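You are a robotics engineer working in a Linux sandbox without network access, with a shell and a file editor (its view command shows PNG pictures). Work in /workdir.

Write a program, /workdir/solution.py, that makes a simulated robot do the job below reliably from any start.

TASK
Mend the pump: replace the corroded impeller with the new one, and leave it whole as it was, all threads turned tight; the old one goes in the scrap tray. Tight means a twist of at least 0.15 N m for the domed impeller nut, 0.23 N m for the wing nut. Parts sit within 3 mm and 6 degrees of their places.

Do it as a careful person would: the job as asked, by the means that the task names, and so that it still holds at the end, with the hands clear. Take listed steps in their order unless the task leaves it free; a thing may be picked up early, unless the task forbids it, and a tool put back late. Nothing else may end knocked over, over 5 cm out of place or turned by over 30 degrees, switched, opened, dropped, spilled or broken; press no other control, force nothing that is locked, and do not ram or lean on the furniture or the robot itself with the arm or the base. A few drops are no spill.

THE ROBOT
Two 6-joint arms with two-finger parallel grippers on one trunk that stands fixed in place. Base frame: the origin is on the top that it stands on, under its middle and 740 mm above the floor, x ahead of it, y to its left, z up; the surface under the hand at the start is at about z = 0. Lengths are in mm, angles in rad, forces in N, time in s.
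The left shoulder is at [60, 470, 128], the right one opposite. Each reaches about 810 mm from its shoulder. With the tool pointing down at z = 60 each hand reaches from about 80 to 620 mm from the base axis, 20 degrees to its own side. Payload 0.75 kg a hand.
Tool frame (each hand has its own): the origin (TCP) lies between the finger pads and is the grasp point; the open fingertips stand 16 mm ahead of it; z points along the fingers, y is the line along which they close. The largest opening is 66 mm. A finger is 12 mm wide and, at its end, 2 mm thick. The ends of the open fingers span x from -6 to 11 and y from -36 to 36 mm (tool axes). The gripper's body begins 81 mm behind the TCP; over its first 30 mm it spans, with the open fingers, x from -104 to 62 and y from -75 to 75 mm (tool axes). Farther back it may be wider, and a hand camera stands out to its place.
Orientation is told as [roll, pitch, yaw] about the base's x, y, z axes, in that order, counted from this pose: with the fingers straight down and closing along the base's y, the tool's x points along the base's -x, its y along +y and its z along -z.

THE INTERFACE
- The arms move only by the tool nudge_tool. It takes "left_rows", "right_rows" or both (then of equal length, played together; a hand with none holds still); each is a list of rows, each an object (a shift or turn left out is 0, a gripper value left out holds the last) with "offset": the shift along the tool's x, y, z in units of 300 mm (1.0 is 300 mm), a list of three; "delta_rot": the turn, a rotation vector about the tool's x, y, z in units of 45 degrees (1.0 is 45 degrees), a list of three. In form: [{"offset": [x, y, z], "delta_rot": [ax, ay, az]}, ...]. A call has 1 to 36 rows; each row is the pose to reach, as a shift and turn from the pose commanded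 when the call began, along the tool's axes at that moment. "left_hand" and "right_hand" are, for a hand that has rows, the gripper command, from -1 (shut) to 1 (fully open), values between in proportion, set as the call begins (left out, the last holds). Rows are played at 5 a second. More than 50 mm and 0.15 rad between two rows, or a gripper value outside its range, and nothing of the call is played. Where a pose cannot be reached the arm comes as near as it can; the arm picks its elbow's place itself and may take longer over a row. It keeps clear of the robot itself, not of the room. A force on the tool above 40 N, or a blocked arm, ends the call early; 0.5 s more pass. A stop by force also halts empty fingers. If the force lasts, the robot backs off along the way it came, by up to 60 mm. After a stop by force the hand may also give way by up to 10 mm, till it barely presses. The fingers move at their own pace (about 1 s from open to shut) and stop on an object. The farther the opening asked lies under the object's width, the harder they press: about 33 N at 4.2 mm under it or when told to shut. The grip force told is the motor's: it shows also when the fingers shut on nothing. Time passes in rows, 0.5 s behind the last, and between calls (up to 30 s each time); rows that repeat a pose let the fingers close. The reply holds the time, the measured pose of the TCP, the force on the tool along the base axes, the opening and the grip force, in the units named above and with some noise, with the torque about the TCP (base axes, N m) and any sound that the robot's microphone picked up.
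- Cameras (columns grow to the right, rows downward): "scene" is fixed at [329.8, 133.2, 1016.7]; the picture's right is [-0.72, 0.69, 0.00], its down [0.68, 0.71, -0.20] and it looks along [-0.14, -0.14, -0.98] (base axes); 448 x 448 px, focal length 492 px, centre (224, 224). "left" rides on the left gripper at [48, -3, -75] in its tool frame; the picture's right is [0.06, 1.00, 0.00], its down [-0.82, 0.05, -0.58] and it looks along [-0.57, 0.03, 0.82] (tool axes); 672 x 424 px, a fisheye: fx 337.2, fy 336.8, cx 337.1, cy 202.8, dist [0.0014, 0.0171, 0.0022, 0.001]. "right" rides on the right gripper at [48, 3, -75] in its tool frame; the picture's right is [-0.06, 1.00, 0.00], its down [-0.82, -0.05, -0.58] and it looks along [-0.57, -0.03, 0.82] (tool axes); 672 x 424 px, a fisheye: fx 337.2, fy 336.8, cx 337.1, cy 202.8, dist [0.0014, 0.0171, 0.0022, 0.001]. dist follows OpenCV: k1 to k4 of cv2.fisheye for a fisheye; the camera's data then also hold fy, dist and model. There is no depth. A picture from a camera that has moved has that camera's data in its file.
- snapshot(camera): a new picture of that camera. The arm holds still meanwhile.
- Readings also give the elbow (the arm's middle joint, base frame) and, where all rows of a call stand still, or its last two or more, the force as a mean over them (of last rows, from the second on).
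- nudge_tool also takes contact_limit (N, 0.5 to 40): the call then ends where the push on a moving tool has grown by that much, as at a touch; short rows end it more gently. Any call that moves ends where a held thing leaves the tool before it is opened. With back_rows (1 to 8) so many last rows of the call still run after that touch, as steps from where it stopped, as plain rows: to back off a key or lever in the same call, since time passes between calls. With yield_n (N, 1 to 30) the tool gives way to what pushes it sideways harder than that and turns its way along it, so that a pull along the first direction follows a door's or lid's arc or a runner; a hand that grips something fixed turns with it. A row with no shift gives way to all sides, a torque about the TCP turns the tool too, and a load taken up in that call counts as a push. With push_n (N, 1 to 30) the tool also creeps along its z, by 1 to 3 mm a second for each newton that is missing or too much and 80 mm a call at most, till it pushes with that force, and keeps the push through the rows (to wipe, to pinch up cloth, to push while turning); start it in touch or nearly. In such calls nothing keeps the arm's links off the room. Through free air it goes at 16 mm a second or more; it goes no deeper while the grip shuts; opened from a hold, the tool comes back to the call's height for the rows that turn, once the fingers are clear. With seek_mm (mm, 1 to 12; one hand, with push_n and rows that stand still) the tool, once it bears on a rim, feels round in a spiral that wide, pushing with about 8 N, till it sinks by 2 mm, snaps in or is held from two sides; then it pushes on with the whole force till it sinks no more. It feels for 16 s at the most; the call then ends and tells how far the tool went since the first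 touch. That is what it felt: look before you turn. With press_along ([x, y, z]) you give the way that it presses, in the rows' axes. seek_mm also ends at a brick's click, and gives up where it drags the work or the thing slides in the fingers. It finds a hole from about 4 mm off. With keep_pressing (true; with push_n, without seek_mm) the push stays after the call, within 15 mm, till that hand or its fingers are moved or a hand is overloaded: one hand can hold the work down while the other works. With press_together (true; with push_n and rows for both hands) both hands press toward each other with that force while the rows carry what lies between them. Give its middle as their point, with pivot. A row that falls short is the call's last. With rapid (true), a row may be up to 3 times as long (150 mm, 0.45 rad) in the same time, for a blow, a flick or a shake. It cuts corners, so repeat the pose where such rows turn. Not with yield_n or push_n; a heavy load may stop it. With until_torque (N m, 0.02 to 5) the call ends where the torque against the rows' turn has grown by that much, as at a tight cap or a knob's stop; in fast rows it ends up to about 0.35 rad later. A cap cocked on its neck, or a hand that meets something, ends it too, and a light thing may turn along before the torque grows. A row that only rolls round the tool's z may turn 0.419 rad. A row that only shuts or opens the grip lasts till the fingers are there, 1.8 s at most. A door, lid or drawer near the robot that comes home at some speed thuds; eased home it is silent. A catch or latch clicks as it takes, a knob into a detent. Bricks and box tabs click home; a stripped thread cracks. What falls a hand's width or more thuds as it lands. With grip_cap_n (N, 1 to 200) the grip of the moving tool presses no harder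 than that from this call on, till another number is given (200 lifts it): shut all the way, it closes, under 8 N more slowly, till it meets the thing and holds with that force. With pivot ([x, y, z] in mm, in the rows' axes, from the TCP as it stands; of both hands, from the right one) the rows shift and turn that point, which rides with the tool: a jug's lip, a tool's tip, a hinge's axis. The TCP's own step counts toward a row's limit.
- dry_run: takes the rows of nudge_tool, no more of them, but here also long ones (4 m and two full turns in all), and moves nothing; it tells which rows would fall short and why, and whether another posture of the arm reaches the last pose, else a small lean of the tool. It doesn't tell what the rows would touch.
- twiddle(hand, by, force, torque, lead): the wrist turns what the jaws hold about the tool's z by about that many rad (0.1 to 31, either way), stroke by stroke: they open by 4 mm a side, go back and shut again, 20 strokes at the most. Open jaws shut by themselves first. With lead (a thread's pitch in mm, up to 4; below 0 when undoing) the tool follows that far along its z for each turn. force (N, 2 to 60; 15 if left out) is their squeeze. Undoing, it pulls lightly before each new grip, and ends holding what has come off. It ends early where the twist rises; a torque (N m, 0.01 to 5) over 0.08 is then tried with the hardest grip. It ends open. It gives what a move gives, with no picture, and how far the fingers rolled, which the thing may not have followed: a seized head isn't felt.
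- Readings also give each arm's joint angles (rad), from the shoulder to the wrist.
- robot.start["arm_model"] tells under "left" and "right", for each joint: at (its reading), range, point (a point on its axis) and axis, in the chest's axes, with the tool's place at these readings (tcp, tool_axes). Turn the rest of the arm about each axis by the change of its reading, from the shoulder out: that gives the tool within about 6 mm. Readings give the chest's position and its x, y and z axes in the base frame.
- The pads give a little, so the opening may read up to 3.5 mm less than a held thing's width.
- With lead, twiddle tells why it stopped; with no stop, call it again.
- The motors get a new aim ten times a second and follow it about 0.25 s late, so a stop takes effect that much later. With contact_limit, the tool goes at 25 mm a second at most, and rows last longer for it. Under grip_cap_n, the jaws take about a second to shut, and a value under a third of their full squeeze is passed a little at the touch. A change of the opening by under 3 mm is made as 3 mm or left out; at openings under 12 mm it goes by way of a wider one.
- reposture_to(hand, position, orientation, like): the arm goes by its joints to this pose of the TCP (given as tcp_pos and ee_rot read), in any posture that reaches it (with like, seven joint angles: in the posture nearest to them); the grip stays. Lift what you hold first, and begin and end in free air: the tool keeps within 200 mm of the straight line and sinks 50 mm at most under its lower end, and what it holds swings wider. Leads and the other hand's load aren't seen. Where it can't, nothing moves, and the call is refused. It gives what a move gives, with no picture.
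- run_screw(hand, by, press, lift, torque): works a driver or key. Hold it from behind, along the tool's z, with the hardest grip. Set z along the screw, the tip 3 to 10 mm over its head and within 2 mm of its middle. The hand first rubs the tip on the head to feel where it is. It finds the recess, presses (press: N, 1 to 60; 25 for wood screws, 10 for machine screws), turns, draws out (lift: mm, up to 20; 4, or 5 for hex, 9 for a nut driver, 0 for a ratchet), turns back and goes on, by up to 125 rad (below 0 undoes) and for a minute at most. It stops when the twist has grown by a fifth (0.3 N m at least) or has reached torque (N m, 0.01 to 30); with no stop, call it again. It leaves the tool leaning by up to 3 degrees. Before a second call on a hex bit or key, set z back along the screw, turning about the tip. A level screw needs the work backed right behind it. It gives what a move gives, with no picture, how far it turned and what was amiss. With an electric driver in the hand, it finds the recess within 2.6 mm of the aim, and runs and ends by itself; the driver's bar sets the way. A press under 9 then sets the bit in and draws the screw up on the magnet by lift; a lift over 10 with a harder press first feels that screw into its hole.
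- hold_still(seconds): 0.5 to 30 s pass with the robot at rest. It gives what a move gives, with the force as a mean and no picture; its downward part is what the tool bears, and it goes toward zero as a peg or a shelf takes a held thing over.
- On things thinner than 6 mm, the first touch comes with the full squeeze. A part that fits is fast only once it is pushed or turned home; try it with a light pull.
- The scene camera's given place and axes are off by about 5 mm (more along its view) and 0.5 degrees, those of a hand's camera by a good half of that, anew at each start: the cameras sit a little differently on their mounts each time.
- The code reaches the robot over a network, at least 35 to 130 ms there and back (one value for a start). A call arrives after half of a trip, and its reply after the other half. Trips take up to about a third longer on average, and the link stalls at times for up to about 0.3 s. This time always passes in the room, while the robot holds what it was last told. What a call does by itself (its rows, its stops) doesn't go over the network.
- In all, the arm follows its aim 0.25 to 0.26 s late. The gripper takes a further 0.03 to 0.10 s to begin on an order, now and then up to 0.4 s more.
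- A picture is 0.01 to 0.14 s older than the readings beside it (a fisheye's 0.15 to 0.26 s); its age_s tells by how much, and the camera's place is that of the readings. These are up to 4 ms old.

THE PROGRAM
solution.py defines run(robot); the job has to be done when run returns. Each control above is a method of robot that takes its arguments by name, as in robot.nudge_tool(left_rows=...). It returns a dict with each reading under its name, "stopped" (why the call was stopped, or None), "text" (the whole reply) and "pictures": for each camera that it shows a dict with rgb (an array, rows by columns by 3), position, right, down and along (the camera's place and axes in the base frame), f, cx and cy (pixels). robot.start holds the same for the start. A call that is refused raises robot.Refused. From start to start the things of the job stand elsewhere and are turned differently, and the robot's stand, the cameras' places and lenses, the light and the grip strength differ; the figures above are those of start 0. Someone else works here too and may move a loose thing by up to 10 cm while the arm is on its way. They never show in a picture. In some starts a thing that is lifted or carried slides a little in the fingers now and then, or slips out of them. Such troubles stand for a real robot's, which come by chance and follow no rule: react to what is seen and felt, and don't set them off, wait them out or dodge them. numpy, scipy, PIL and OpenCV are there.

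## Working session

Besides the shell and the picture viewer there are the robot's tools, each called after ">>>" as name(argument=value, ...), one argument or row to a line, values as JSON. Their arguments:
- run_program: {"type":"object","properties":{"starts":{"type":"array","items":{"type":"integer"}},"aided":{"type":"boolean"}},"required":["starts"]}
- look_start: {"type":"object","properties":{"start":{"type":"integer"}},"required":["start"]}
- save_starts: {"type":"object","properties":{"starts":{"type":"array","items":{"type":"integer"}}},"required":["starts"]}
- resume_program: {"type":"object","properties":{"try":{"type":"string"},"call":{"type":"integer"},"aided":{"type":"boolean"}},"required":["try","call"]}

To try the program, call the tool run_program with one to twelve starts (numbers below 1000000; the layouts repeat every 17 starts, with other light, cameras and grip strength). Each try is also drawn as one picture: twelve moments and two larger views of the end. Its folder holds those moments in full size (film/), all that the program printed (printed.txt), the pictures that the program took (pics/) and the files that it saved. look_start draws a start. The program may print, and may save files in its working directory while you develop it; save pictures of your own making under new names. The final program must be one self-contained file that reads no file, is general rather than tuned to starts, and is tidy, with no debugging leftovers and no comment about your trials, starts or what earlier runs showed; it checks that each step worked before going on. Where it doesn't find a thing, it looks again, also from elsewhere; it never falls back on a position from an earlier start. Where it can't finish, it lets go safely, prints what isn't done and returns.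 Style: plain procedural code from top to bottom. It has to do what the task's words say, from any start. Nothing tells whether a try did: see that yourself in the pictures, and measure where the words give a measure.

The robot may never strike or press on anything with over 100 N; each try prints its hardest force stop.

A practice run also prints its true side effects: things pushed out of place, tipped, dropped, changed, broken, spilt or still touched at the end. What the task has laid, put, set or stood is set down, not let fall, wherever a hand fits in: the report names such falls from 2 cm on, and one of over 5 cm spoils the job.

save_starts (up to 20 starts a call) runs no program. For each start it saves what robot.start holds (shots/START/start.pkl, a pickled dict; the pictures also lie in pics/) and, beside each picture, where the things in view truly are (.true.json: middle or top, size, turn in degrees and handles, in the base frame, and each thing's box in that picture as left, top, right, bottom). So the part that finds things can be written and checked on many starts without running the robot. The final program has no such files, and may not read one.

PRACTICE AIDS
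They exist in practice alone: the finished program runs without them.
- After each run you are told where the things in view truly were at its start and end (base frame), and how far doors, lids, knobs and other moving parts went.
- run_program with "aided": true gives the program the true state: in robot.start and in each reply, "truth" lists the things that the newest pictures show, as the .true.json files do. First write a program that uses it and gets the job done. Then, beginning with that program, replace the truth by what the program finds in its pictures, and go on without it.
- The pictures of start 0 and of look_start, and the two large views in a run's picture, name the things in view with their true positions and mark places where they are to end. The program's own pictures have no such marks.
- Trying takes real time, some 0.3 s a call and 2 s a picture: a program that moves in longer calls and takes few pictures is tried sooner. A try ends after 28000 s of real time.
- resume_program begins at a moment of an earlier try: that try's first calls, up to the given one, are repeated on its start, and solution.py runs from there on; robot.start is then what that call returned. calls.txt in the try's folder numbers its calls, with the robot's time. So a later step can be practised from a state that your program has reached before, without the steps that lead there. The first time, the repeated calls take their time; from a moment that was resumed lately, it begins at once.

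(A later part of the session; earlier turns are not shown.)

View /tmp/m.png

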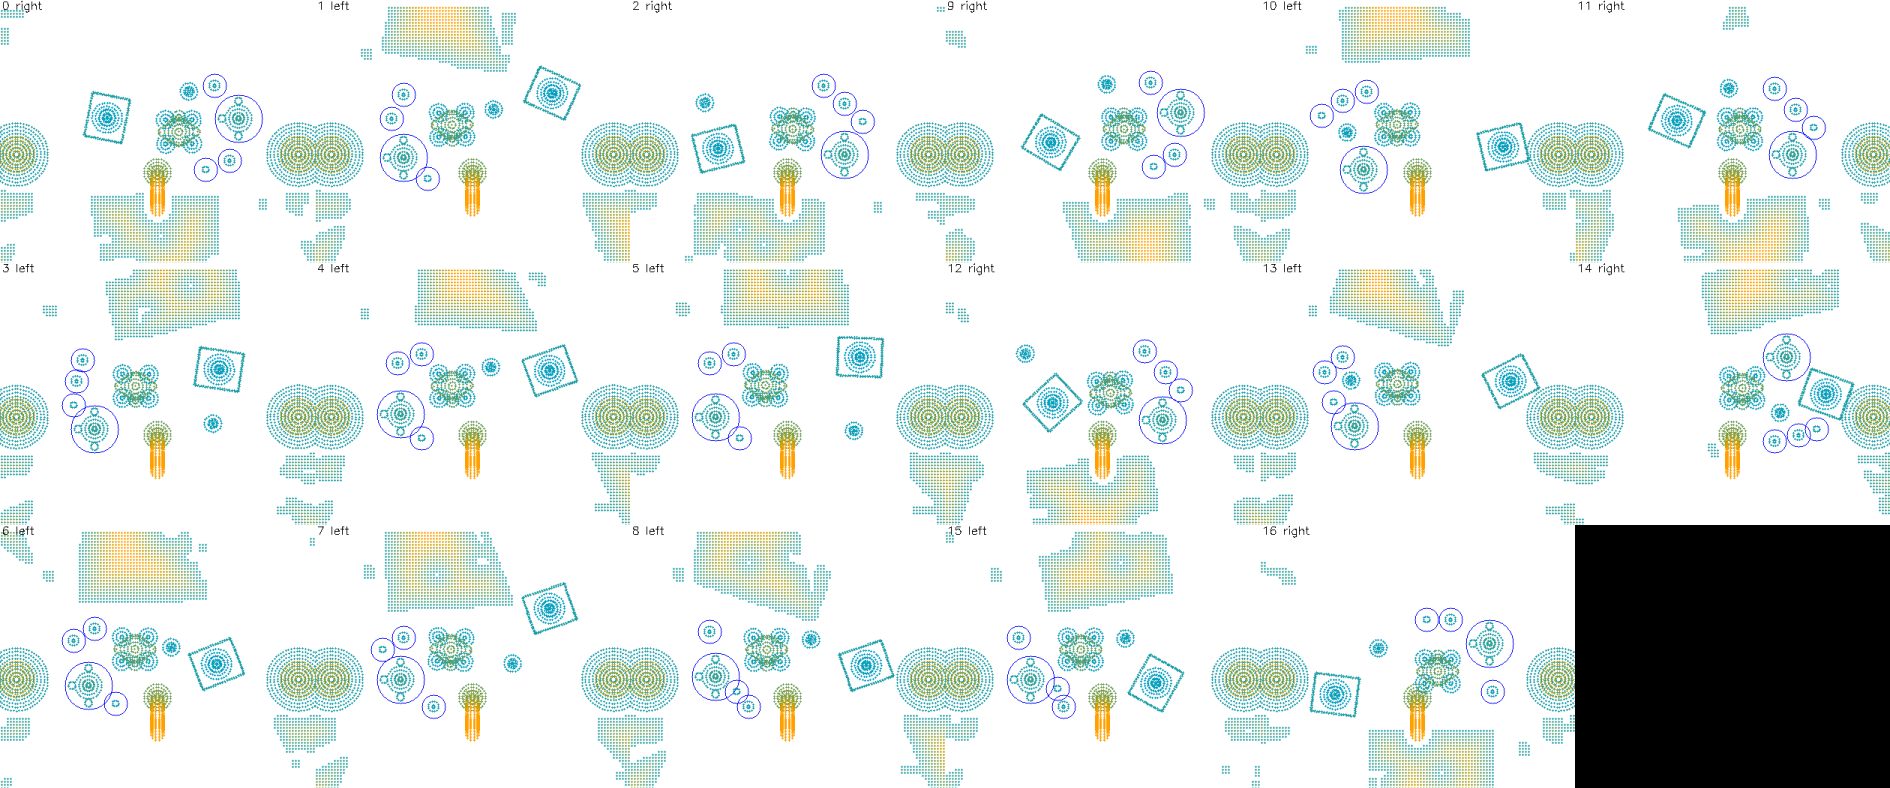

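```bash
cd /workdir; ls; ls dev; wc -l dev/core.py dev/main.py dev/dbg.py solution.py; cat dev/build.sh; cat dev/core.py
```

```text
dev
pics
runs
shots
solution.py
start0
ba.py
ba1.py
ba2.py
ba3.py
ba4.py
ba5.py
base.py
build.sh
core.py
core_ctx3.py
dbg.py
dbg_ctx3.py
e1.py
e2.py
e3.py
e4.py
fing.py
fing2.py
fit1.py
fit2.py
fit3.py
main.py
mont.py
o2.py
off.py
prog.py
s1.py
s2.py
s3.py
s4.py
s5.py
vis.py
x1.py
x10.py
x11.py
x12.py
x13.py
x14.py
x15.py
x2.py
x3.py
x4.py
x5.py
x6.py
x7.py
x8.py
x9.py
xlib.py
   650 dev/core.py
   864 dev/main.py
    77 dev/dbg.py
  1514 solution.py
  3105 total
#!/bin/sh
# build.sh [dbg [experiment]]
cd /workdir
cat dev/core.py dev/main.py > dev/prog.py
if [ -n "$1" ]; then cat dev/prog.py dev/dbg.py $2 > solution.py; else cp dev/prog.py solution.py; fi
"""Mend the pump: swap the corroded impeller for the new one and close the pump again."""
from types import SimpleNamespace

import cv2
import numpy as np
from numpy.linalg import inv, norm
from scipy.spatial import ConvexHull, cKDTree
from scipy.spatial.transform import Rotation

PI = np.pi
HANDS = ('left', 'right')
DOWN = np.diag([-1.0, 1.0, -1.0])
O = (0, 0)
JOINTS = [0, 1, 3, 4, 5, 6]
FRICTION = np.array([4.2, 8.0, 8.0, 3.0, 2.5, 4.0]) * 1e-3
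S = SimpleNamespace()


class Failed(Exception):
    """A step that could not be done."""


class Mishap(Exception):
    """Something went wrong that another try may mend."""


# ---------------------------------------------------------------- poses

def rot(v):
    return cv2.Rodrigues(np.array(v, float))[0]


def rotvec(R):
    return Rotation.from_matrix(R).as_rotvec()


def frame(p=(0, 0, 0), R=np.eye(3)):
    T = np.eye(4)
    T[:3, :3], T[:3, 3] = R, p
    return T


def upright(p, yaw=0.0):
    return frame(p, rot([0, 0, yaw]))


def downward(p, yaw=0.0):
    return frame(p, rot([0, 0, yaw]) @ DOWN)


def apply(T, P):
    return np.asarray(P, float) @ T[:3, :3].T + T[:3, 3]


def squared(M):
    u, _, v = np.linalg.svd(M)
    return u @ v


def twist(x, c=np.zeros(3)):
    """Shift x[:3] and turn x[3:] about the point c."""
    R = rot(x[3:])
    return frame(c - R @ c + x[:3], R)


def untwist(T, c=np.zeros(3)):
    return np.r_[apply(T, c) - c, rotvec(T[:3, :3])]


def gap(T, goal):
    """The shift and turn from T to the goal, in the base's axes."""
    return np.r_[goal[:3, 3] - T[:3, 3], rotvec(goal[:3, :3] @ T[:3, :3].T)]


def wrap(a, period=2 * PI):
    return (a + period / 2) % period - period / 2


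def heading(T):
    """Yaw of a frame, upright or downward, taken from its y axis."""
    return np.arctan2(-T[0, 1], T[1, 1])


def lean(T):
    return np.arccos(np.clip(T[2, 2], -1, 1))


def raised(T, dz):
    return frame([0, 0, dz]) @ T


def at_height(T, z):
    return raised(T, z - T[2, 3])


def swung(T, yaw):
    """The pose turned about the vertical through its origin."""
    return frame(T[:3, 3], rot([0, 0, yaw]) @ T[:3, :3])


TIP = frame([0, 0, 15])


# ---------------------------------------------------------------- shapes
# An outline is an array of points with their tangents; a solid is a set of bounding planes.

def arc(c, r, z, n, a0=0.0, a1=2 * PI):
    a = a0 + (a1 - a0) * (np.arange(n) + 0.5) / n
    return np.c_[c[0] + r * np.cos(a), c[1] + r * np.sin(a), np.full(n, z), -np.sin(a), np.cos(a), np.zeros(n)]


def line(a, b, n):
    a, b = np.array(a, float), np.array(b, float)
    return np.c_[a + np.outer((np.arange(n) + 0.5) / n, b - a), np.tile((b - a) / norm(b - a), (n, 1))]


def chain(points, n):
    return np.vstack([line(a, b, n) for a, b in zip(points, points[1:])])


def loop(xy, z, n):
    return np.vstack([line([*xy[i - 1], z], [*xy[i], z], n) for i in range(len(xy))])


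def corners(x0, x1, y0, y1):
    return np.array([[x0, y0], [x1, y0], [x1, y1], [x0, y1]], float)


def lozenge(z, big=43.2, small=11.2):
    b = np.arccos((big - small) / STUD)
    c, s = np.cos(b), np.sin(b)
    half = np.vstack([arc((STUD, 0), small, z, 10, -b, b), line([STUD + small * c, small * s, z], [big * c, big * s, z], 20),
                      arc((0, 0), big, z, 22, b, PI - b), line([-big * c, big * s, z], [-STUD - small * c, small * s, z], 20)])
    return np.vstack([half, half * [-1, -1, 1, -1, -1, 1]])


def solid(P, grow=-0.5):
    planes = np.unique(np.round(ConvexHull(np.array(P, float)).equations, 4), axis=0)
    planes[:, 3] -= grow
    return planes


def prism(xy, z0, z1, grow=-0.5):
    return solid([[p[0], p[1], z] for p in xy for z in (z0, z1)], grow)


def drum(c, r, z0, z1, grow=-0.5):
    return prism(arc(c, r, 0, 20), z0, z1, grow)


def moved_edges(T, M):
    return np.c_[apply(T, M[:, :3]), M[:, 3:] @ T[:3, :3].T]


def repeated(M, n):
    """An outline n times round the z axis."""
    return np.vstack([moved_edges(upright([0, 0, 0], 2 * PI * k / n), M) for k in range(n)])


def moved_solids(T, solids):
    back = inv(T)
    return [planes @ back for planes in solids]


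def hidden(P, eye, solids):
    """Which of the points P a solid hides from the eye."""
    out = np.zeros(len(P), bool)
    for planes in solids:
        a, b = P @ planes[:, :3].T + planes[:, 3], eye @ planes[:, :3].T + planes[:, 3]
        t = a / np.where(a == b, 1e-9, a - b)
        enter = np.where((a > 0) & (b <= 0), t, 0).max(1)
        leave = np.where((a <= 0) & (b > 0), t, 1).min(1)
        out |= (enter < leave) & ~((a > 0) & (b > 0)).any(1)
    return out


def shape(edges, solids=(), posts=(), middle=(0, 0, 0)):
    """A thing's edges, what of it blocks the view, and its round posts (x, y, radius, foot, top)."""
    return SimpleNamespace(edges=np.vstack(edges), solids=list(solids), posts=list(posts), middle=np.array(middle, float))


def joined(*placed):
    """Several shapes, each with its pose, as one."""
    return shape([moved_edges(T, s.edges) for s, T in placed],
                 [p for s, T in placed for p in moved_solids(T, s.solids)],
                 [(*apply(T, [x, y, 0])[:2], r, z0 + T[2, 3], z1 + T[2, 3]) for s, T in placed for x, y, r, z0, z1 in s.posts],
                 apply(placed[0][1], placed[0][0].middle))


def finger_edges(width):
    out = []
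    for s in (-1, 1):
        y = s * width / 2
        out += [line([8.3, y, 16.3], [-1.25, y, 16.3], 14)[1:-1], line([-1.25, y, 16.3], [-19.67, y + s * 5.12, -35], 30),
                line([8.5, y + s * 2.03, 16.3], [15.77, y + s * 17.99, -20], 24)]
    return shape(out)


def finger_solids(width, grow=1.0):
    front = [(8.5, 0, 16.3), (-1.3, 0, 16.3), (8.5, 2, 16.3), (-1.3, 2, 16.3), (-24, 6, -47), (-24, 29, -47), (21, 29, -47), (21, 6, -47)]
    root = [(x, d, z) for x, z in ((-24, -47), (21, -47), (30, -55), (30, -81), (-24, -81)) for d in (6, 33)]
    return [solid([(x, s * (width / 2 + d), z) for x, d, z in part], grow) for s in (-1, 1) for part in (front, root)]


# ---------------------------------------------------------------- pictures

def project(pic, P):
    """Pixels of points given in the camera's axes."""
    P = np.atleast_2d(P)
    if pic.dist is None:
        return P[:, :2] / np.maximum(P[:, 2:], 1e-3) * pic.f + pic.centre
    r = np.hypot(P[:, 0], P[:, 1]) + 1e-9
    a = np.arctan2(r, P[:, 2])
    return P[:, :2] * (a * np.polyval(pic.dist, a * a) / r)[:, None] * pic.f + pic.centre


def sight(pic, uv):
    """Unit rays of pixels, in the camera's axes."""
    m = (np.atleast_2d(uv) - pic.centre) / pic.f
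    if pic.dist is None:
        return np.c_[m, np.ones(len(m))] / np.sqrt(1 + (m * m).sum(1))[:, None]
    a = r = norm(m, axis=1) + 1e-9
    for _ in range(8):
        a = r / np.polyval(pic.dist, a * a)
    return np.c_[m * (np.sin(a) / r)[:, None], np.cos(a)]


def on_level(pic, uv, z):
    """Where the rays of pixels meet the height z."""
    d = sight(pic, uv) @ pic.pose[:3, :3].T
    return pic.pose[:3, 3] + d * ((z - pic.pose[2, 3]) / np.minimum(d[:, 2], -1e-3))[:, None]


def in_picture(pic, uv, margin=3):
    return ((uv > margin) & (uv < np.array(pic.rgb.shape[1::-1]) - 1 - margin)).all(1)


def picture(raw, hand=None):
    pic = SimpleNamespace(rgb=np.asarray(raw['rgb']), hand=hand, centre=np.array([raw['cx'], raw['cy']]),
                          blocks=[], grain=None, tints=None)
    pic.f = np.array([raw['f'], raw.get('fy', raw['f'])])
    pic.dist = np.r_[np.array(raw['dist'])[::-1], 1.0] if 'dist' in raw else None
    pic.pose = pic.told = frame(raw['position'], squared(np.array([raw['right'], raw['down'], raw['along']]).T))
    pic.tones = cv2.GaussianBlur(16 * np.sqrt(pic.rgb.astype(np.float32) + 4), (0, 0), 0.7)
    if hand:
        pic.q, pic.width = S.arms[hand].q, S.now[hand + '_width']
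        place_camera(pic)
    return pic


def place_camera(pic):
    """Give a hand's picture its camera pose by the present calibration."""
    pic.pose = camera_pose(pic, S.x)
    pic.mount = mount(pic.hand, S.x)
    pic.tool = pic.pose @ inv(pic.mount)
    pic.blocks = moved_solids(inv(pic.mount), finger_solids(pic.width))


def snapshot(camera):
    raw = S.robot.snapshot(camera=camera)['pictures'][camera]
    return picture(raw, camera if camera in HANDS else None)


def outline(eye, thing):
    """A thing's edges, with the flanks of its round posts as the eye sees them."""
    parts = [thing.edges]
    for x, y, r, z0, z1 in thing.posts:
        d = eye[:2] - [x, y]
        if norm(d) > 1.3 * r:
            for a in np.arctan2(d[1], d[0]) + np.array([-1, 1]) * np.arccos(r / norm(d)):
                p = [x + r * np.cos(a), y + r * np.sin(a)]
                parts.append(line([*p, z0], [*p, z1], 8))
    return np.vstack(parts)


def in_view(pic, T, thing):
    """The outline of a thing at T (in the camera's axes) that this picture can show."""
    eye = inv(T)[:3, 3]
    M = outline(eye, thing)
    uv, _, stretch = drawn(pic, T, M)
    M = M[in_picture(pic, uv) & (stretch * norm(M[:, :3] - eye, axis=1) > 0.25 * pic.f[0])]
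    return M[~hidden(M[:, :3], eye, thing.solids + moved_solids(inv(T), pic.blocks))]


def drawn(pic, T, M):
    """Pixels, normals and pixels per millimetre of an outline."""
    P = apply(T, M[:, :3])
    uv = project(pic, P)
    t = (project(pic, P + 0.1 * M[:, 3:] @ T[:3, :3].T) - uv) * 10
    stretch = norm(t, axis=1) + 1e-9
    return uv, np.c_[-t[:, 1], t[:, 0]] / stretch[:, None], stretch


def nearest_edges(pic, uv, n, sigma):
    """Distance along each normal to the likeliest edge, and a weight for it."""
    reach = int(2.5 * sigma + 2)
    s = np.arange(-reach, reach + 0.1, 0.5)
    cut = 0
    for side in (-1.5, 0, 1.5):
        q = (uv[:, None] + s[None, :, None] * n[:, None] + side * (n[:, ::-1] * [1, -1])[:, None]).astype(np.float32)
        cut = cut + cv2.remap(pic.tones, q[..., 0], q[..., 1], cv2.INTER_LINEAR, borderMode=cv2.BORDER_REPLICATE) / 3
    s, m = s[2:-2], norm(cut[:, 4:] - cut[:, :-4], axis=2) / 2
    mid = m[:, 1:-1]
    merit = np.where((mid >= m[:, :-2]) & (mid > m[:, 2:]) & (mid > 2.5), np.sqrt(mid) * np.exp(-0.5 * (s[1:-1] / sigma) ** 2), 0)
    i, j = np.arange(len(uv)), merit.argmax(1) + 1
    a, b, c = m[i, j - 1], m[i, j], m[i, j + 1]
    weight = np.where(merit.max(1) > 0, np.minimum(b / 12, 1), 0)
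    return np.where(weight > 0, s[j] + 0.25 * (a - c) / np.minimum(a - 2 * b + c, -1e-6), 0), weight


def refine(pic, T, thing, spread, sigmas=(3, 2, 1.5, 1, 1, 1), about=None):
    """Fit the pose T (in the camera's axes) of a thing to the picture's edges; spread is its doubt about the pose `about`."""
    c = thing.middle
    prior = inv(np.diag(np.square(spread)) if np.ndim(spread) == 1 else spread)
    back = inv(T if about is None else about)
    steps = np.diag([1e-2] * 3 + [1e-4] * 3)
    for sigma in sigmas:
        M = in_view(pic, T, thing)
        if len(M) < 12:
            return SimpleNamespace(T=T, score=0.0, count=0, info=np.zeros((6, 6)), edges=M)
        uv, n, _ = drawn(pic, T, M)
        off, weight = nearest_edges(pic, uv, n, sigma)
        J = np.array([((project(pic, apply(T @ twist(e, c), M[:, :3])) - uv) * n).sum(1) / e.sum() for e in steps]).T
        x0, x = untwist(back @ T, c), np.zeros(6)
        for _ in range(5):
            w = 0.5 * weight / (1 + ((off - J @ x) / (0.5 * sigma)) ** 2) / sigma ** 2
            info = J.T @ (J * w[:, None])
            x = np.linalg.solve(info + prior, J.T @ (w * off) - prior @ x0)
        T = T @ twist(x, c)
    score = np.mean(np.sqrt(weight) * np.exp(-0.5 * ((off - J @ x) / 0.7) ** 2))
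    return SimpleNamespace(T=T, score=score, count=len(M), info=info, edges=M)


def best_shifts(pic, T, thing, reach, keep=1):
    """Slide a thing's outline over the picture: the best matches, each as (merit, pose)."""
    if pic.grain is None:
        gx, gy = (cv2.Sobel(pic.tones, cv2.CV_32F, *d) / 8 for d in ((1, 0), (0, 1)))
        a, b, c = (gx * gx).sum(2), (gx * gy).sum(2), (gy * gy).sum(2)
        pic.grain = cv2.GaussianBlur(np.dstack([a - c, 2 * b]) / (a + c + 30)[..., None], (0, 0), 1.2)
    M = in_view(pic, T, thing)
    if len(M) < 12:
        return []
    uv, n, _ = drawn(pic, T, M[::1 + len(M) // 200])
    grain = cv2.copyMakeBorder(pic.grain, reach, reach, reach, reach, cv2.BORDER_CONSTANT)
    size = 2 * reach + 1
    merit = np.zeros((size, size), np.float32)
    for (u, v), (a, b) in zip(np.round(uv).astype(int), n):
        merit += grain[v:v + size, u:u + size] @ np.float32([a * a - b * b, 2 * a * b]) / len(uv)
    out, middle = [], apply(T, thing.middle)
    for _ in range(keep):
        v, u = np.unravel_index(merit.argmax(), merit.shape)
        ray = sight(pic, project(pic, middle) + [u - reach, v - reach])[0]
        out.append((merit[v, u], frame(ray * norm(middle) - middle) @ T))
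        merit[max(v - 4, 0):v + 5, max(u - 4, 0):u + 5] = -1
    return out


def search(pic, guesses, thing, reach, spread, tries=4):
    """The best fit of a thing near any of the guessed poses (in the camera's axes)."""
    found = sorted((m for T in guesses for m in best_shifts(pic, T, thing, reach, 2)), key=lambda m: -m[0])
    fits = [refine(pic, T, thing, spread, (4, 3, 2, 1.5, 1, 1, 1)) for _, T in found[:tries]]
    return max(fits, key=lambda f: f.score, default=SimpleNamespace(T=guesses[0], score=0.0, count=0))


# ---------------------------------------------------------------- the arms
# S.x holds, for each arm, six joint offsets, two sags and six errors of the camera's mount; then the pump's x, y and yaw.

def forward(hand, q):
    """The tool's pose at these joint angles, and its Jacobian."""
    arm = S.arms[hand]
    T, axes = S.chest, []
    for axis, point, turn in zip(arm.axes, arm.points, q - arm.at):
        axes.append((T[:3, :3] @ axis, apply(T, point)))
        T = T @ twist(np.r_[0, 0, 0, axis * turn], point)
    T = T @ arm.tool
    a, p = np.array(axes).transpose(1, 0, 2)
    return T, np.hstack([np.cross(a, T[:3, 3] - p), a]).T


def read_joints(hand):
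    """Joint angles from the pose reading, which is finer than the joints' own."""
    goal = read_pose(hand)
    q = np.array(S.now[hand + '_joint angles'])[JOINTS]
    weights = np.array([1, 1, 1, 100, 100, 100])
    for _ in range(3):
        T, J = forward(hand, q)
        J = J * weights[:, None]
        q = q + np.linalg.solve(J.T @ J + 100 * np.eye(6), J.T @ (gap(T, goal) * weights))
    return q


def read_pose(hand):
    return frame(S.now[hand + '_tcp_pos'], Rotation.from_euler('xyz', S.now[hand + '_ee_rot']).as_matrix() @ DOWN)


def true_pose(hand, q, x):
    """The tool's pose and Jacobian at these readings, with the joints' offsets and sag."""
    own = x[14 * HANDS.index(hand):]
    q = q + own[:6]
    lever = forward(hand, q)[1][2, 1:3] / 400
    return forward(hand, q + np.r_[0, own[6:8] * lever, 0, 0, 0])


def mount(hand, x):
    return twist(x[14 * HANDS.index(hand) + 8:][:6], S.arms[hand].mount[:3, 3]) @ S.arms[hand].mount


def camera_pose(pic, x):
    read = pic.told @ inv(S.arms[pic.hand].mount)
    return true_pose(pic.hand, pic.q, x)[0] @ inv(forward(pic.hand, pic.q)[0]) @ read @ mount(pic.hand, x)


def tool(hand):
    return true_pose(hand, S.arms[hand].q, S.x)[0]


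def pump_pose(x=None):
    x = S.x if x is None else x
    return upright([x[28], x[29], 0], x[30])


def foresee(expect, c):
    """How the pose expect(x) changes with the calibration, as twists about c."""
    T = expect(S.x)
    back = inv(T)
    steps = np.diag(np.where(np.diag(S.P) > 0.1, 1e-2, 1e-4))
    return T, np.array([untwist(back @ expect(S.x + e), c) / e.sum() for e in steps]).T


def learn(expect, fit, c, slack):
    """Take a fitted pose into the calibration (an iterated Kalman step)."""
    noise = inv(fit.info + np.diag([1e-3] * 3 + [1.0] * 3)) + np.diag(np.square(slack))
    before = S.x
    for _ in range(2):
        T, H = foresee(expect, c)
        gain = S.P @ H.T @ inv(H @ S.P @ H.T + noise)
        S.x = before + gain @ (untwist(inv(T) @ fit.T, c) + H @ (S.x - before))
    S.P = S.P - gain @ H @ S.P


def solve_arm(hand, goal, q):
    """The readings at which the tool truly stands at the goal, going on from q; None if out of reach."""
    for _ in range(25):
        T, J = true_pose(hand, q, S.x)
        miss = gap(T, goal)
        if norm(miss[:3]) < 0.02 and norm(miss[3:]) < 1e-4:
            limits = S.arms[hand].limits
            return q if ((q > limits[:, 0] + 0.04) & (q < limits[:, 1] - 0.04)).all() and q[2] > 0.2 else None
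        step = np.linalg.lstsq(J, miss, rcond=None)[0]
        q = q + step * min(1, 0.4 / np.abs(step).max())
    return None


def call(control, **arguments):
    reply = getattr(S.robot, control)(**arguments)
    S.now.update(reply)
    for hand in HANDS:
        S.arms[hand].q = read_joints(hand)
    return reply


def as_row(T):
    return {'offset': (T[:3, 3] / 300).tolist(), 'delta_rot': (rotvec(T[:3, :3]) / (PI / 4)).tolist()}


def nudge(hand, rows, opening=None, **options):
    if opening is not None:
        options[hand + '_hand'] = float(np.clip(opening / 33 - 1, -1, 1))
    reply = call('nudge_tool', **{hand + '_rows': rows}, **options)
    if reply['stopped']:
        lose_aim(hand)
    part = load(hand)
    if part and reply[hand + '_width'] < 10:
        part.T, part.hand, part.lost = where(part), None, True
        raise Mishap(f'the {part.name} slipped out of the fingers')
    if reply['stopped']:
        raise Mishap(reply['stopped'])
    return reply


def send(hand, aims, **options):
    """Command these joint angles in turn, with rows put in where a step would be too long."""
    arm = S.arms[hand]
    steps = [arm.aim]
    for aim in aims:
        step = gap(forward(hand, steps[-1])[0], forward(hand, aim)[0])
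        steps += list(np.linspace(steps[-1], aim, int(max(norm(step[:3]) / 45, norm(step[3:]) / 0.14)) + 2)[1:])
    for i in range(1, len(steps), 36):
        back = inv(forward(hand, arm.aim)[0])
        reply = nudge(hand, [as_row(back @ forward(hand, aim)[0]) for aim in steps[i:i + 36]], **options)
        arm.aim = steps[i:i + 36][-1]
    return reply


def play(hand, path, free=True, **options):
    """Lead the joints through a path, each commanded ahead by its droop and friction, and learn these from where they end."""
    arm = S.arms[hand]
    start, last, aims, side = arm.q, arm.q, [arm.aim], np.zeros(6)
    for point in path:
        going = np.abs(point - last) > 0.0007
        side, last = np.where(going, np.sign(point - last), side), np.where(going, point, last)
        aims.append(np.where(going, point + arm.lead[:, 0] + side * arm.lead[:, 1], aims[-1]))
    reply = send(hand, aims[1:], **options)
    arm.doubt[:, 0, 0] += 3e-4 ** 2 + (0.008 * np.abs(arm.q - start)[:5].max()) ** 2
    for j in np.flatnonzero(side) if free else []:
        H = np.array([1, side[j]])
        gain = arm.doubt[j] @ H / (H @ arm.doubt[j] @ H + 1.3e-3 ** 2)
        arm.lead[j] += gain * (arm.aim[j] - arm.q[j] - H @ arm.lead[j])
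        arm.doubt[j] -= np.outer(gain, H @ arm.doubt[j])
    arm.lead[:, 1] = np.clip(arm.lead[:, 1], 0.3 * FRICTION, 1.8 * FRICTION)
    return reply


def relax(hand, rows=1, **options):
    """Command the pose that the hand has, so that it presses on nothing."""
    arm = S.arms[hand]
    return send(hand, [arm.q + arm.lead[:, 0]] * rows, **options)


def lose_aim(hand):
    """After a stop the commanded pose is known only roughly."""
    arm = S.arms[hand]
    arm.aim = arm.q + arm.lead[:, 0]
    arm.doubt[:, 0, 0] += FRICTION ** 2


def route(hand, goal, step, start=None, q=None):
    """Joint angles along the straight way to the goal, rolling whichever way the wrist allows; None if there is none."""
    start = tool(hand) if start is None else start
    q = S.arms[hand].q if q is None else q
    D = start[:3, :3].T @ goal[:3, :3]
    roll = np.arctan2(D[1, 0] - D[0, 1], D[0, 0] + D[1, 1])
    tip = rotvec(D @ rot([0, 0, -roll]))
    shift = goal[:3, 3] - start[:3, 3]
    for roll in (roll, roll - np.copysign(2 * PI, roll)):
        n = int(max(norm(shift) / step, np.hypot(norm(tip), roll) / 0.11)) + 1
        path = [q]
        for s in np.arange(1, n + 1) / n:
            between = frame(start[:3, 3] + s * shift, start[:3, :3] @ rot(s * tip) @ rot([0, 0, s * roll]))
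            path.append(solve_arm(hand, between, path[-1]))
            if path[-1] is None:
                break
        else:
            return path[1:]
    return None


def move(hand, goal, step=30.0, **options):
    """Go straight to the goal."""
    path = route(hand, goal, step)
    if path is None:
        raise Mishap(f'the {hand} arm cannot reach {goal[:3, 3].round()}')
    return play(hand, path + path[-1:] * (2 if len(path) > 1 else 1), **options)


def trim(hand, goal, within):
    """Correct until the fingertips are that near the goal; the wrist, which has the least friction, does the fine part."""
    arm = S.arms[hand]
    for _ in range(5):
        T, J = true_pose(hand, arm.q, S.x)
        miss = gap(T @ TIP, goal @ TIP)
        across = goal[:3, :2].T @ miss[:3]
        if norm(across) > 3 or abs(goal[:3, 2] @ miss[:3]) > 0.6 + within or norm(miss[3:]) > 0.025:
            move(hand, goal, 8)
        elif norm(across) > within:
            swing = goal[:3, :2].T @ (J[:3] + np.cross(J[3:].T, T[:3, :3] @ TIP[:3, 3]).T)
            play(hand, [arm.q + np.r_[0, 0, 0, np.linalg.solve(swing[:, 3:5], across), 0]] * 2)
        else:
            return


def spin(hand):
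    """Which way the last joint turns when the tool rolls forward."""
    T, J = forward(hand, S.arms[hand].q)
    return np.sign(J[3:, 5] @ T[:3, 2])


def roll(hand, angle, pitch=0.0, step=0.39, wait=0, about=0.0, **options):
    """Roll the tool about a line `about` mm along its x, following a thread of this pitch; a positive angle screws in."""
    arm = S.arms[hand]
    n = int(abs(angle) / step) + 1
    turned = lambda a: twist(np.array([0, 0, a * pitch / (2 * PI), 0, 0, a]), np.array([about, 0, 0]))
    rows = [{'offset': (turned(a)[:3, 3] / 300).tolist(), 'delta_rot': [0, 0, a * 4 / PI]} for a in np.arange(1, n + 1) * angle / n]
    reply = nudge(hand, [{}] * wait + rows, **options)
    goal = forward(hand, arm.aim)[0] @ turned(angle)
    arm.aim = arm.aim + [0, 0, 0, 0, 0, spin(hand) * angle]
    for _ in range(2):
        T, J = forward(hand, arm.aim)
        arm.aim = arm.aim + np.linalg.solve(J, gap(T, goal))
    return reply


def wake(robot):
    S.robot, S.now, S.arms = robot, dict(robot.start), {}
    S.chest = frame(np.round(S.now['chest position']), squared(np.array(S.now['chest axes']).T))
    for hand in HANDS:
        model = S.now['arm_model'][hand]
        axes, points, at, limits = (np.array(model[k], float)[JOINTS] for k in ('axis', 'point', 'at', 'range'))
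        S.arms[hand] = SimpleNamespace(axes=axes / norm(axes, axis=1)[:, None], points=points, at=at, limits=limits,
                                       q=at, aim=at, lead=np.c_[np.zeros(6), FRICTION],
                                       doubt=np.array([np.diag([0.01, 0.3 * f]) ** 2 for f in FRICTION]),
                                       tool=frame(model['tcp'], squared(np.array(model['tool_axes']).T)),
                                       mount=inv(read_pose(hand)) @ picture(S.now['pictures'][hand]).told)
        S.arms[hand].q = S.arms[hand].aim = read_joints(hand)
    S.x = np.zeros(31)
    S.P = np.diag(np.square(2 * [0.015, 0.015, 0.02, 0.04, 0.04, 0.05, 0.01, 0.01, 2.5, 2.5, 2.5, 0.005, 0.005, 0.005] + [30, 30, 0.2]))


def calibrate_mount(pic):
    """Find how the camera sits on the hand from the outline of the open fingers."""
    fingers = finger_edges(pic.width)
    pic.blocks = []
    fit = search(pic, [frame([0, 0, dz]) @ inv(pic.mount) for dz in (-4, 0, 4)], fingers, 22, [3, 3, 3, 0.006, 0.006, 0.006])
    if fit.score > 0.6:
        learn(lambda x: inv(mount(pic.hand, x)), fit, fingers.middle, [0.1, 0.1, 0.1, 0.002, 0.002, 0.002])
    return fit.score > 0.6


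# ---------------------------------------------------------------- the parts
# The pump's frame: origin on the bench under the shaft, x along the studs, y toward the outlet.

STUD = 58.0
BOLTS = [(a * 55, b * 50.2) for a in (-1, 1) for b in (-1, 1)]
MOTOR = shape([loop(corners(-66.5, 66.5, -61.7, 61.7), z, 24) for z in (0, 6)] + [lozenge(85)[::2]]
              + [loop(arc(c, 6.8, 0, 6, -PI / 6, 11 * PI / 6)[:, :2], 12.2, 2) for c in BOLTS],
              [prism(corners(-66.5, 66.5, -61.7, 61.7), -5, 6, -0.3), drum(O, 44, 6, 85), prism(lozenge(0)[::4], 85, 96),
               prism(corners(-19, 19, -61, -40), 28, 72)], middle=(0, 0, 125))
CASING = shape([lozenge(28.7), arc(O, 17.6, 56.5, 50), arc(O, 13.9, 56.5, 44), loop(corners(-3.1, 3.1, -43.6, -30), 29.8, 4)],
               [prism(lozenge(0)[::4], 0, 6), prism(lozenge(0)[::4], 25.5, 28.7), drum(O, 42, 0, 28.7), drum(O, 17.6, 28, 56.5),
                prism(corners(-10, 10, 40, 66), 5, 25), drum((STUD, 0), 9, 0, 31), drum((-STUD, 0), 9, 0, 31)],
               [(0, 0, 17.6, 31, 55)], (0, 0, 40))
WING_HUB = shape([arc(O, 8.4, 10.0, 24)], [drum(O, 8.5, 0, 10), prism(corners(-17, 17, -2, 2), 4, 22)], middle=(0, 0, 10))
STUDS = [(STUD, 0), (-STUD, 0)]
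FLANGE = shape([lozenge(96, 41.6, 10.8), arc(O, 41.3, 96, 80), arc(O, 35.45, 97.6, 80)] + [arc(c, 2.9, 138.1, 12) for c in STUDS],
               [drum(c, 4, 96, 137.3, -0.3) for c in STUDS], [(*c, 4, 98, 137) for c in STUDS])
SHAFT = shape([arc(O, 13.6, 107.2, 30), arc(O, 6.1, 125.7, 20), arc(O, 2.9, 137.5, 12)],
              [drum(O, 6.1, 96, 125.7, -0.3), drum(O, 4, 96, 136.7, -0.3)], [(0, 0, 6.1, 108, 124.7), (0, 0, 4, 127.7, 136.5)])
EAR = [(5.6, 10.0), (12.3, 21.9), (16.8, 20.7), (16.7, 12.3), (8.4, 0.9)]
WING_NUT = shape([arc(O, 8.4, 10, 40), arc(O, 8.4, 0, 40), arc(O, 4.2, 10, 24)]
                 + [repeated(chain([(x, y, z) for x, z in EAR], 7), 2) for y in (-1.65, 1.65)]
                 + [repeated(line((x, -1.65, z), (x, 1.65, z), 3), 2) for x, z in EAR[1:4]],
                 [drum(O, 8.4, 0, 10, -0.3)] + [solid([(s * x, y, z) for x, z in EAR for y in (-1.65, 1.65)], -0.3) for s in (-1, 1)],
                 [(0, 0, 8.4, 0, 10)], (0, 0, 10))
DOMED_NUT = shape([arc(O, 10.1, 0, 40), arc(O, 10.1, 12.8, 40), arc(O, 8.6, 16.6, 40)],
                  [drum(O, 10.1, 0, 12.8, -0.3), drum(O, 8.6, 12, 16.6, -0.3)], [(0, 0, 10.1, 0, 12.8)], (0, 0, 10))
VANE = np.array([(12.0, 0.25, 10.3), (16.55, 4.35, 10.3), (19.45, 11.85, 10.3), (18.05, 19.6, 10.3)])
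KEYWAY = chain([(6, 3, 20.3), (8.4, 3, 20.3), (8.4, -3, 20.3), (6, -3, 20.3)], 4)
IMPELLER = shape([arc(O, 27.55, 3, 70), arc(O, 11.2, 20.3, 44), arc(O, 6.7, 20.3, 24, 0.46, 2 * PI - 0.46), KEYWAY]
                 + [repeated(chain(VANE, 4) + s * np.pad(np.cross(chain(VANE, 4)[:, 3:], [0, 0, 1.2]), ((0, 0), (0, 3))), 6) for s in (-1, 1)],
                 [drum(O, 11.2, 0, 20.3, -0.3), drum(O, 27.55, 0, 3, -0.3)], [(0, 0, 11.2, 10, 20)], (0, 0, 15))
```

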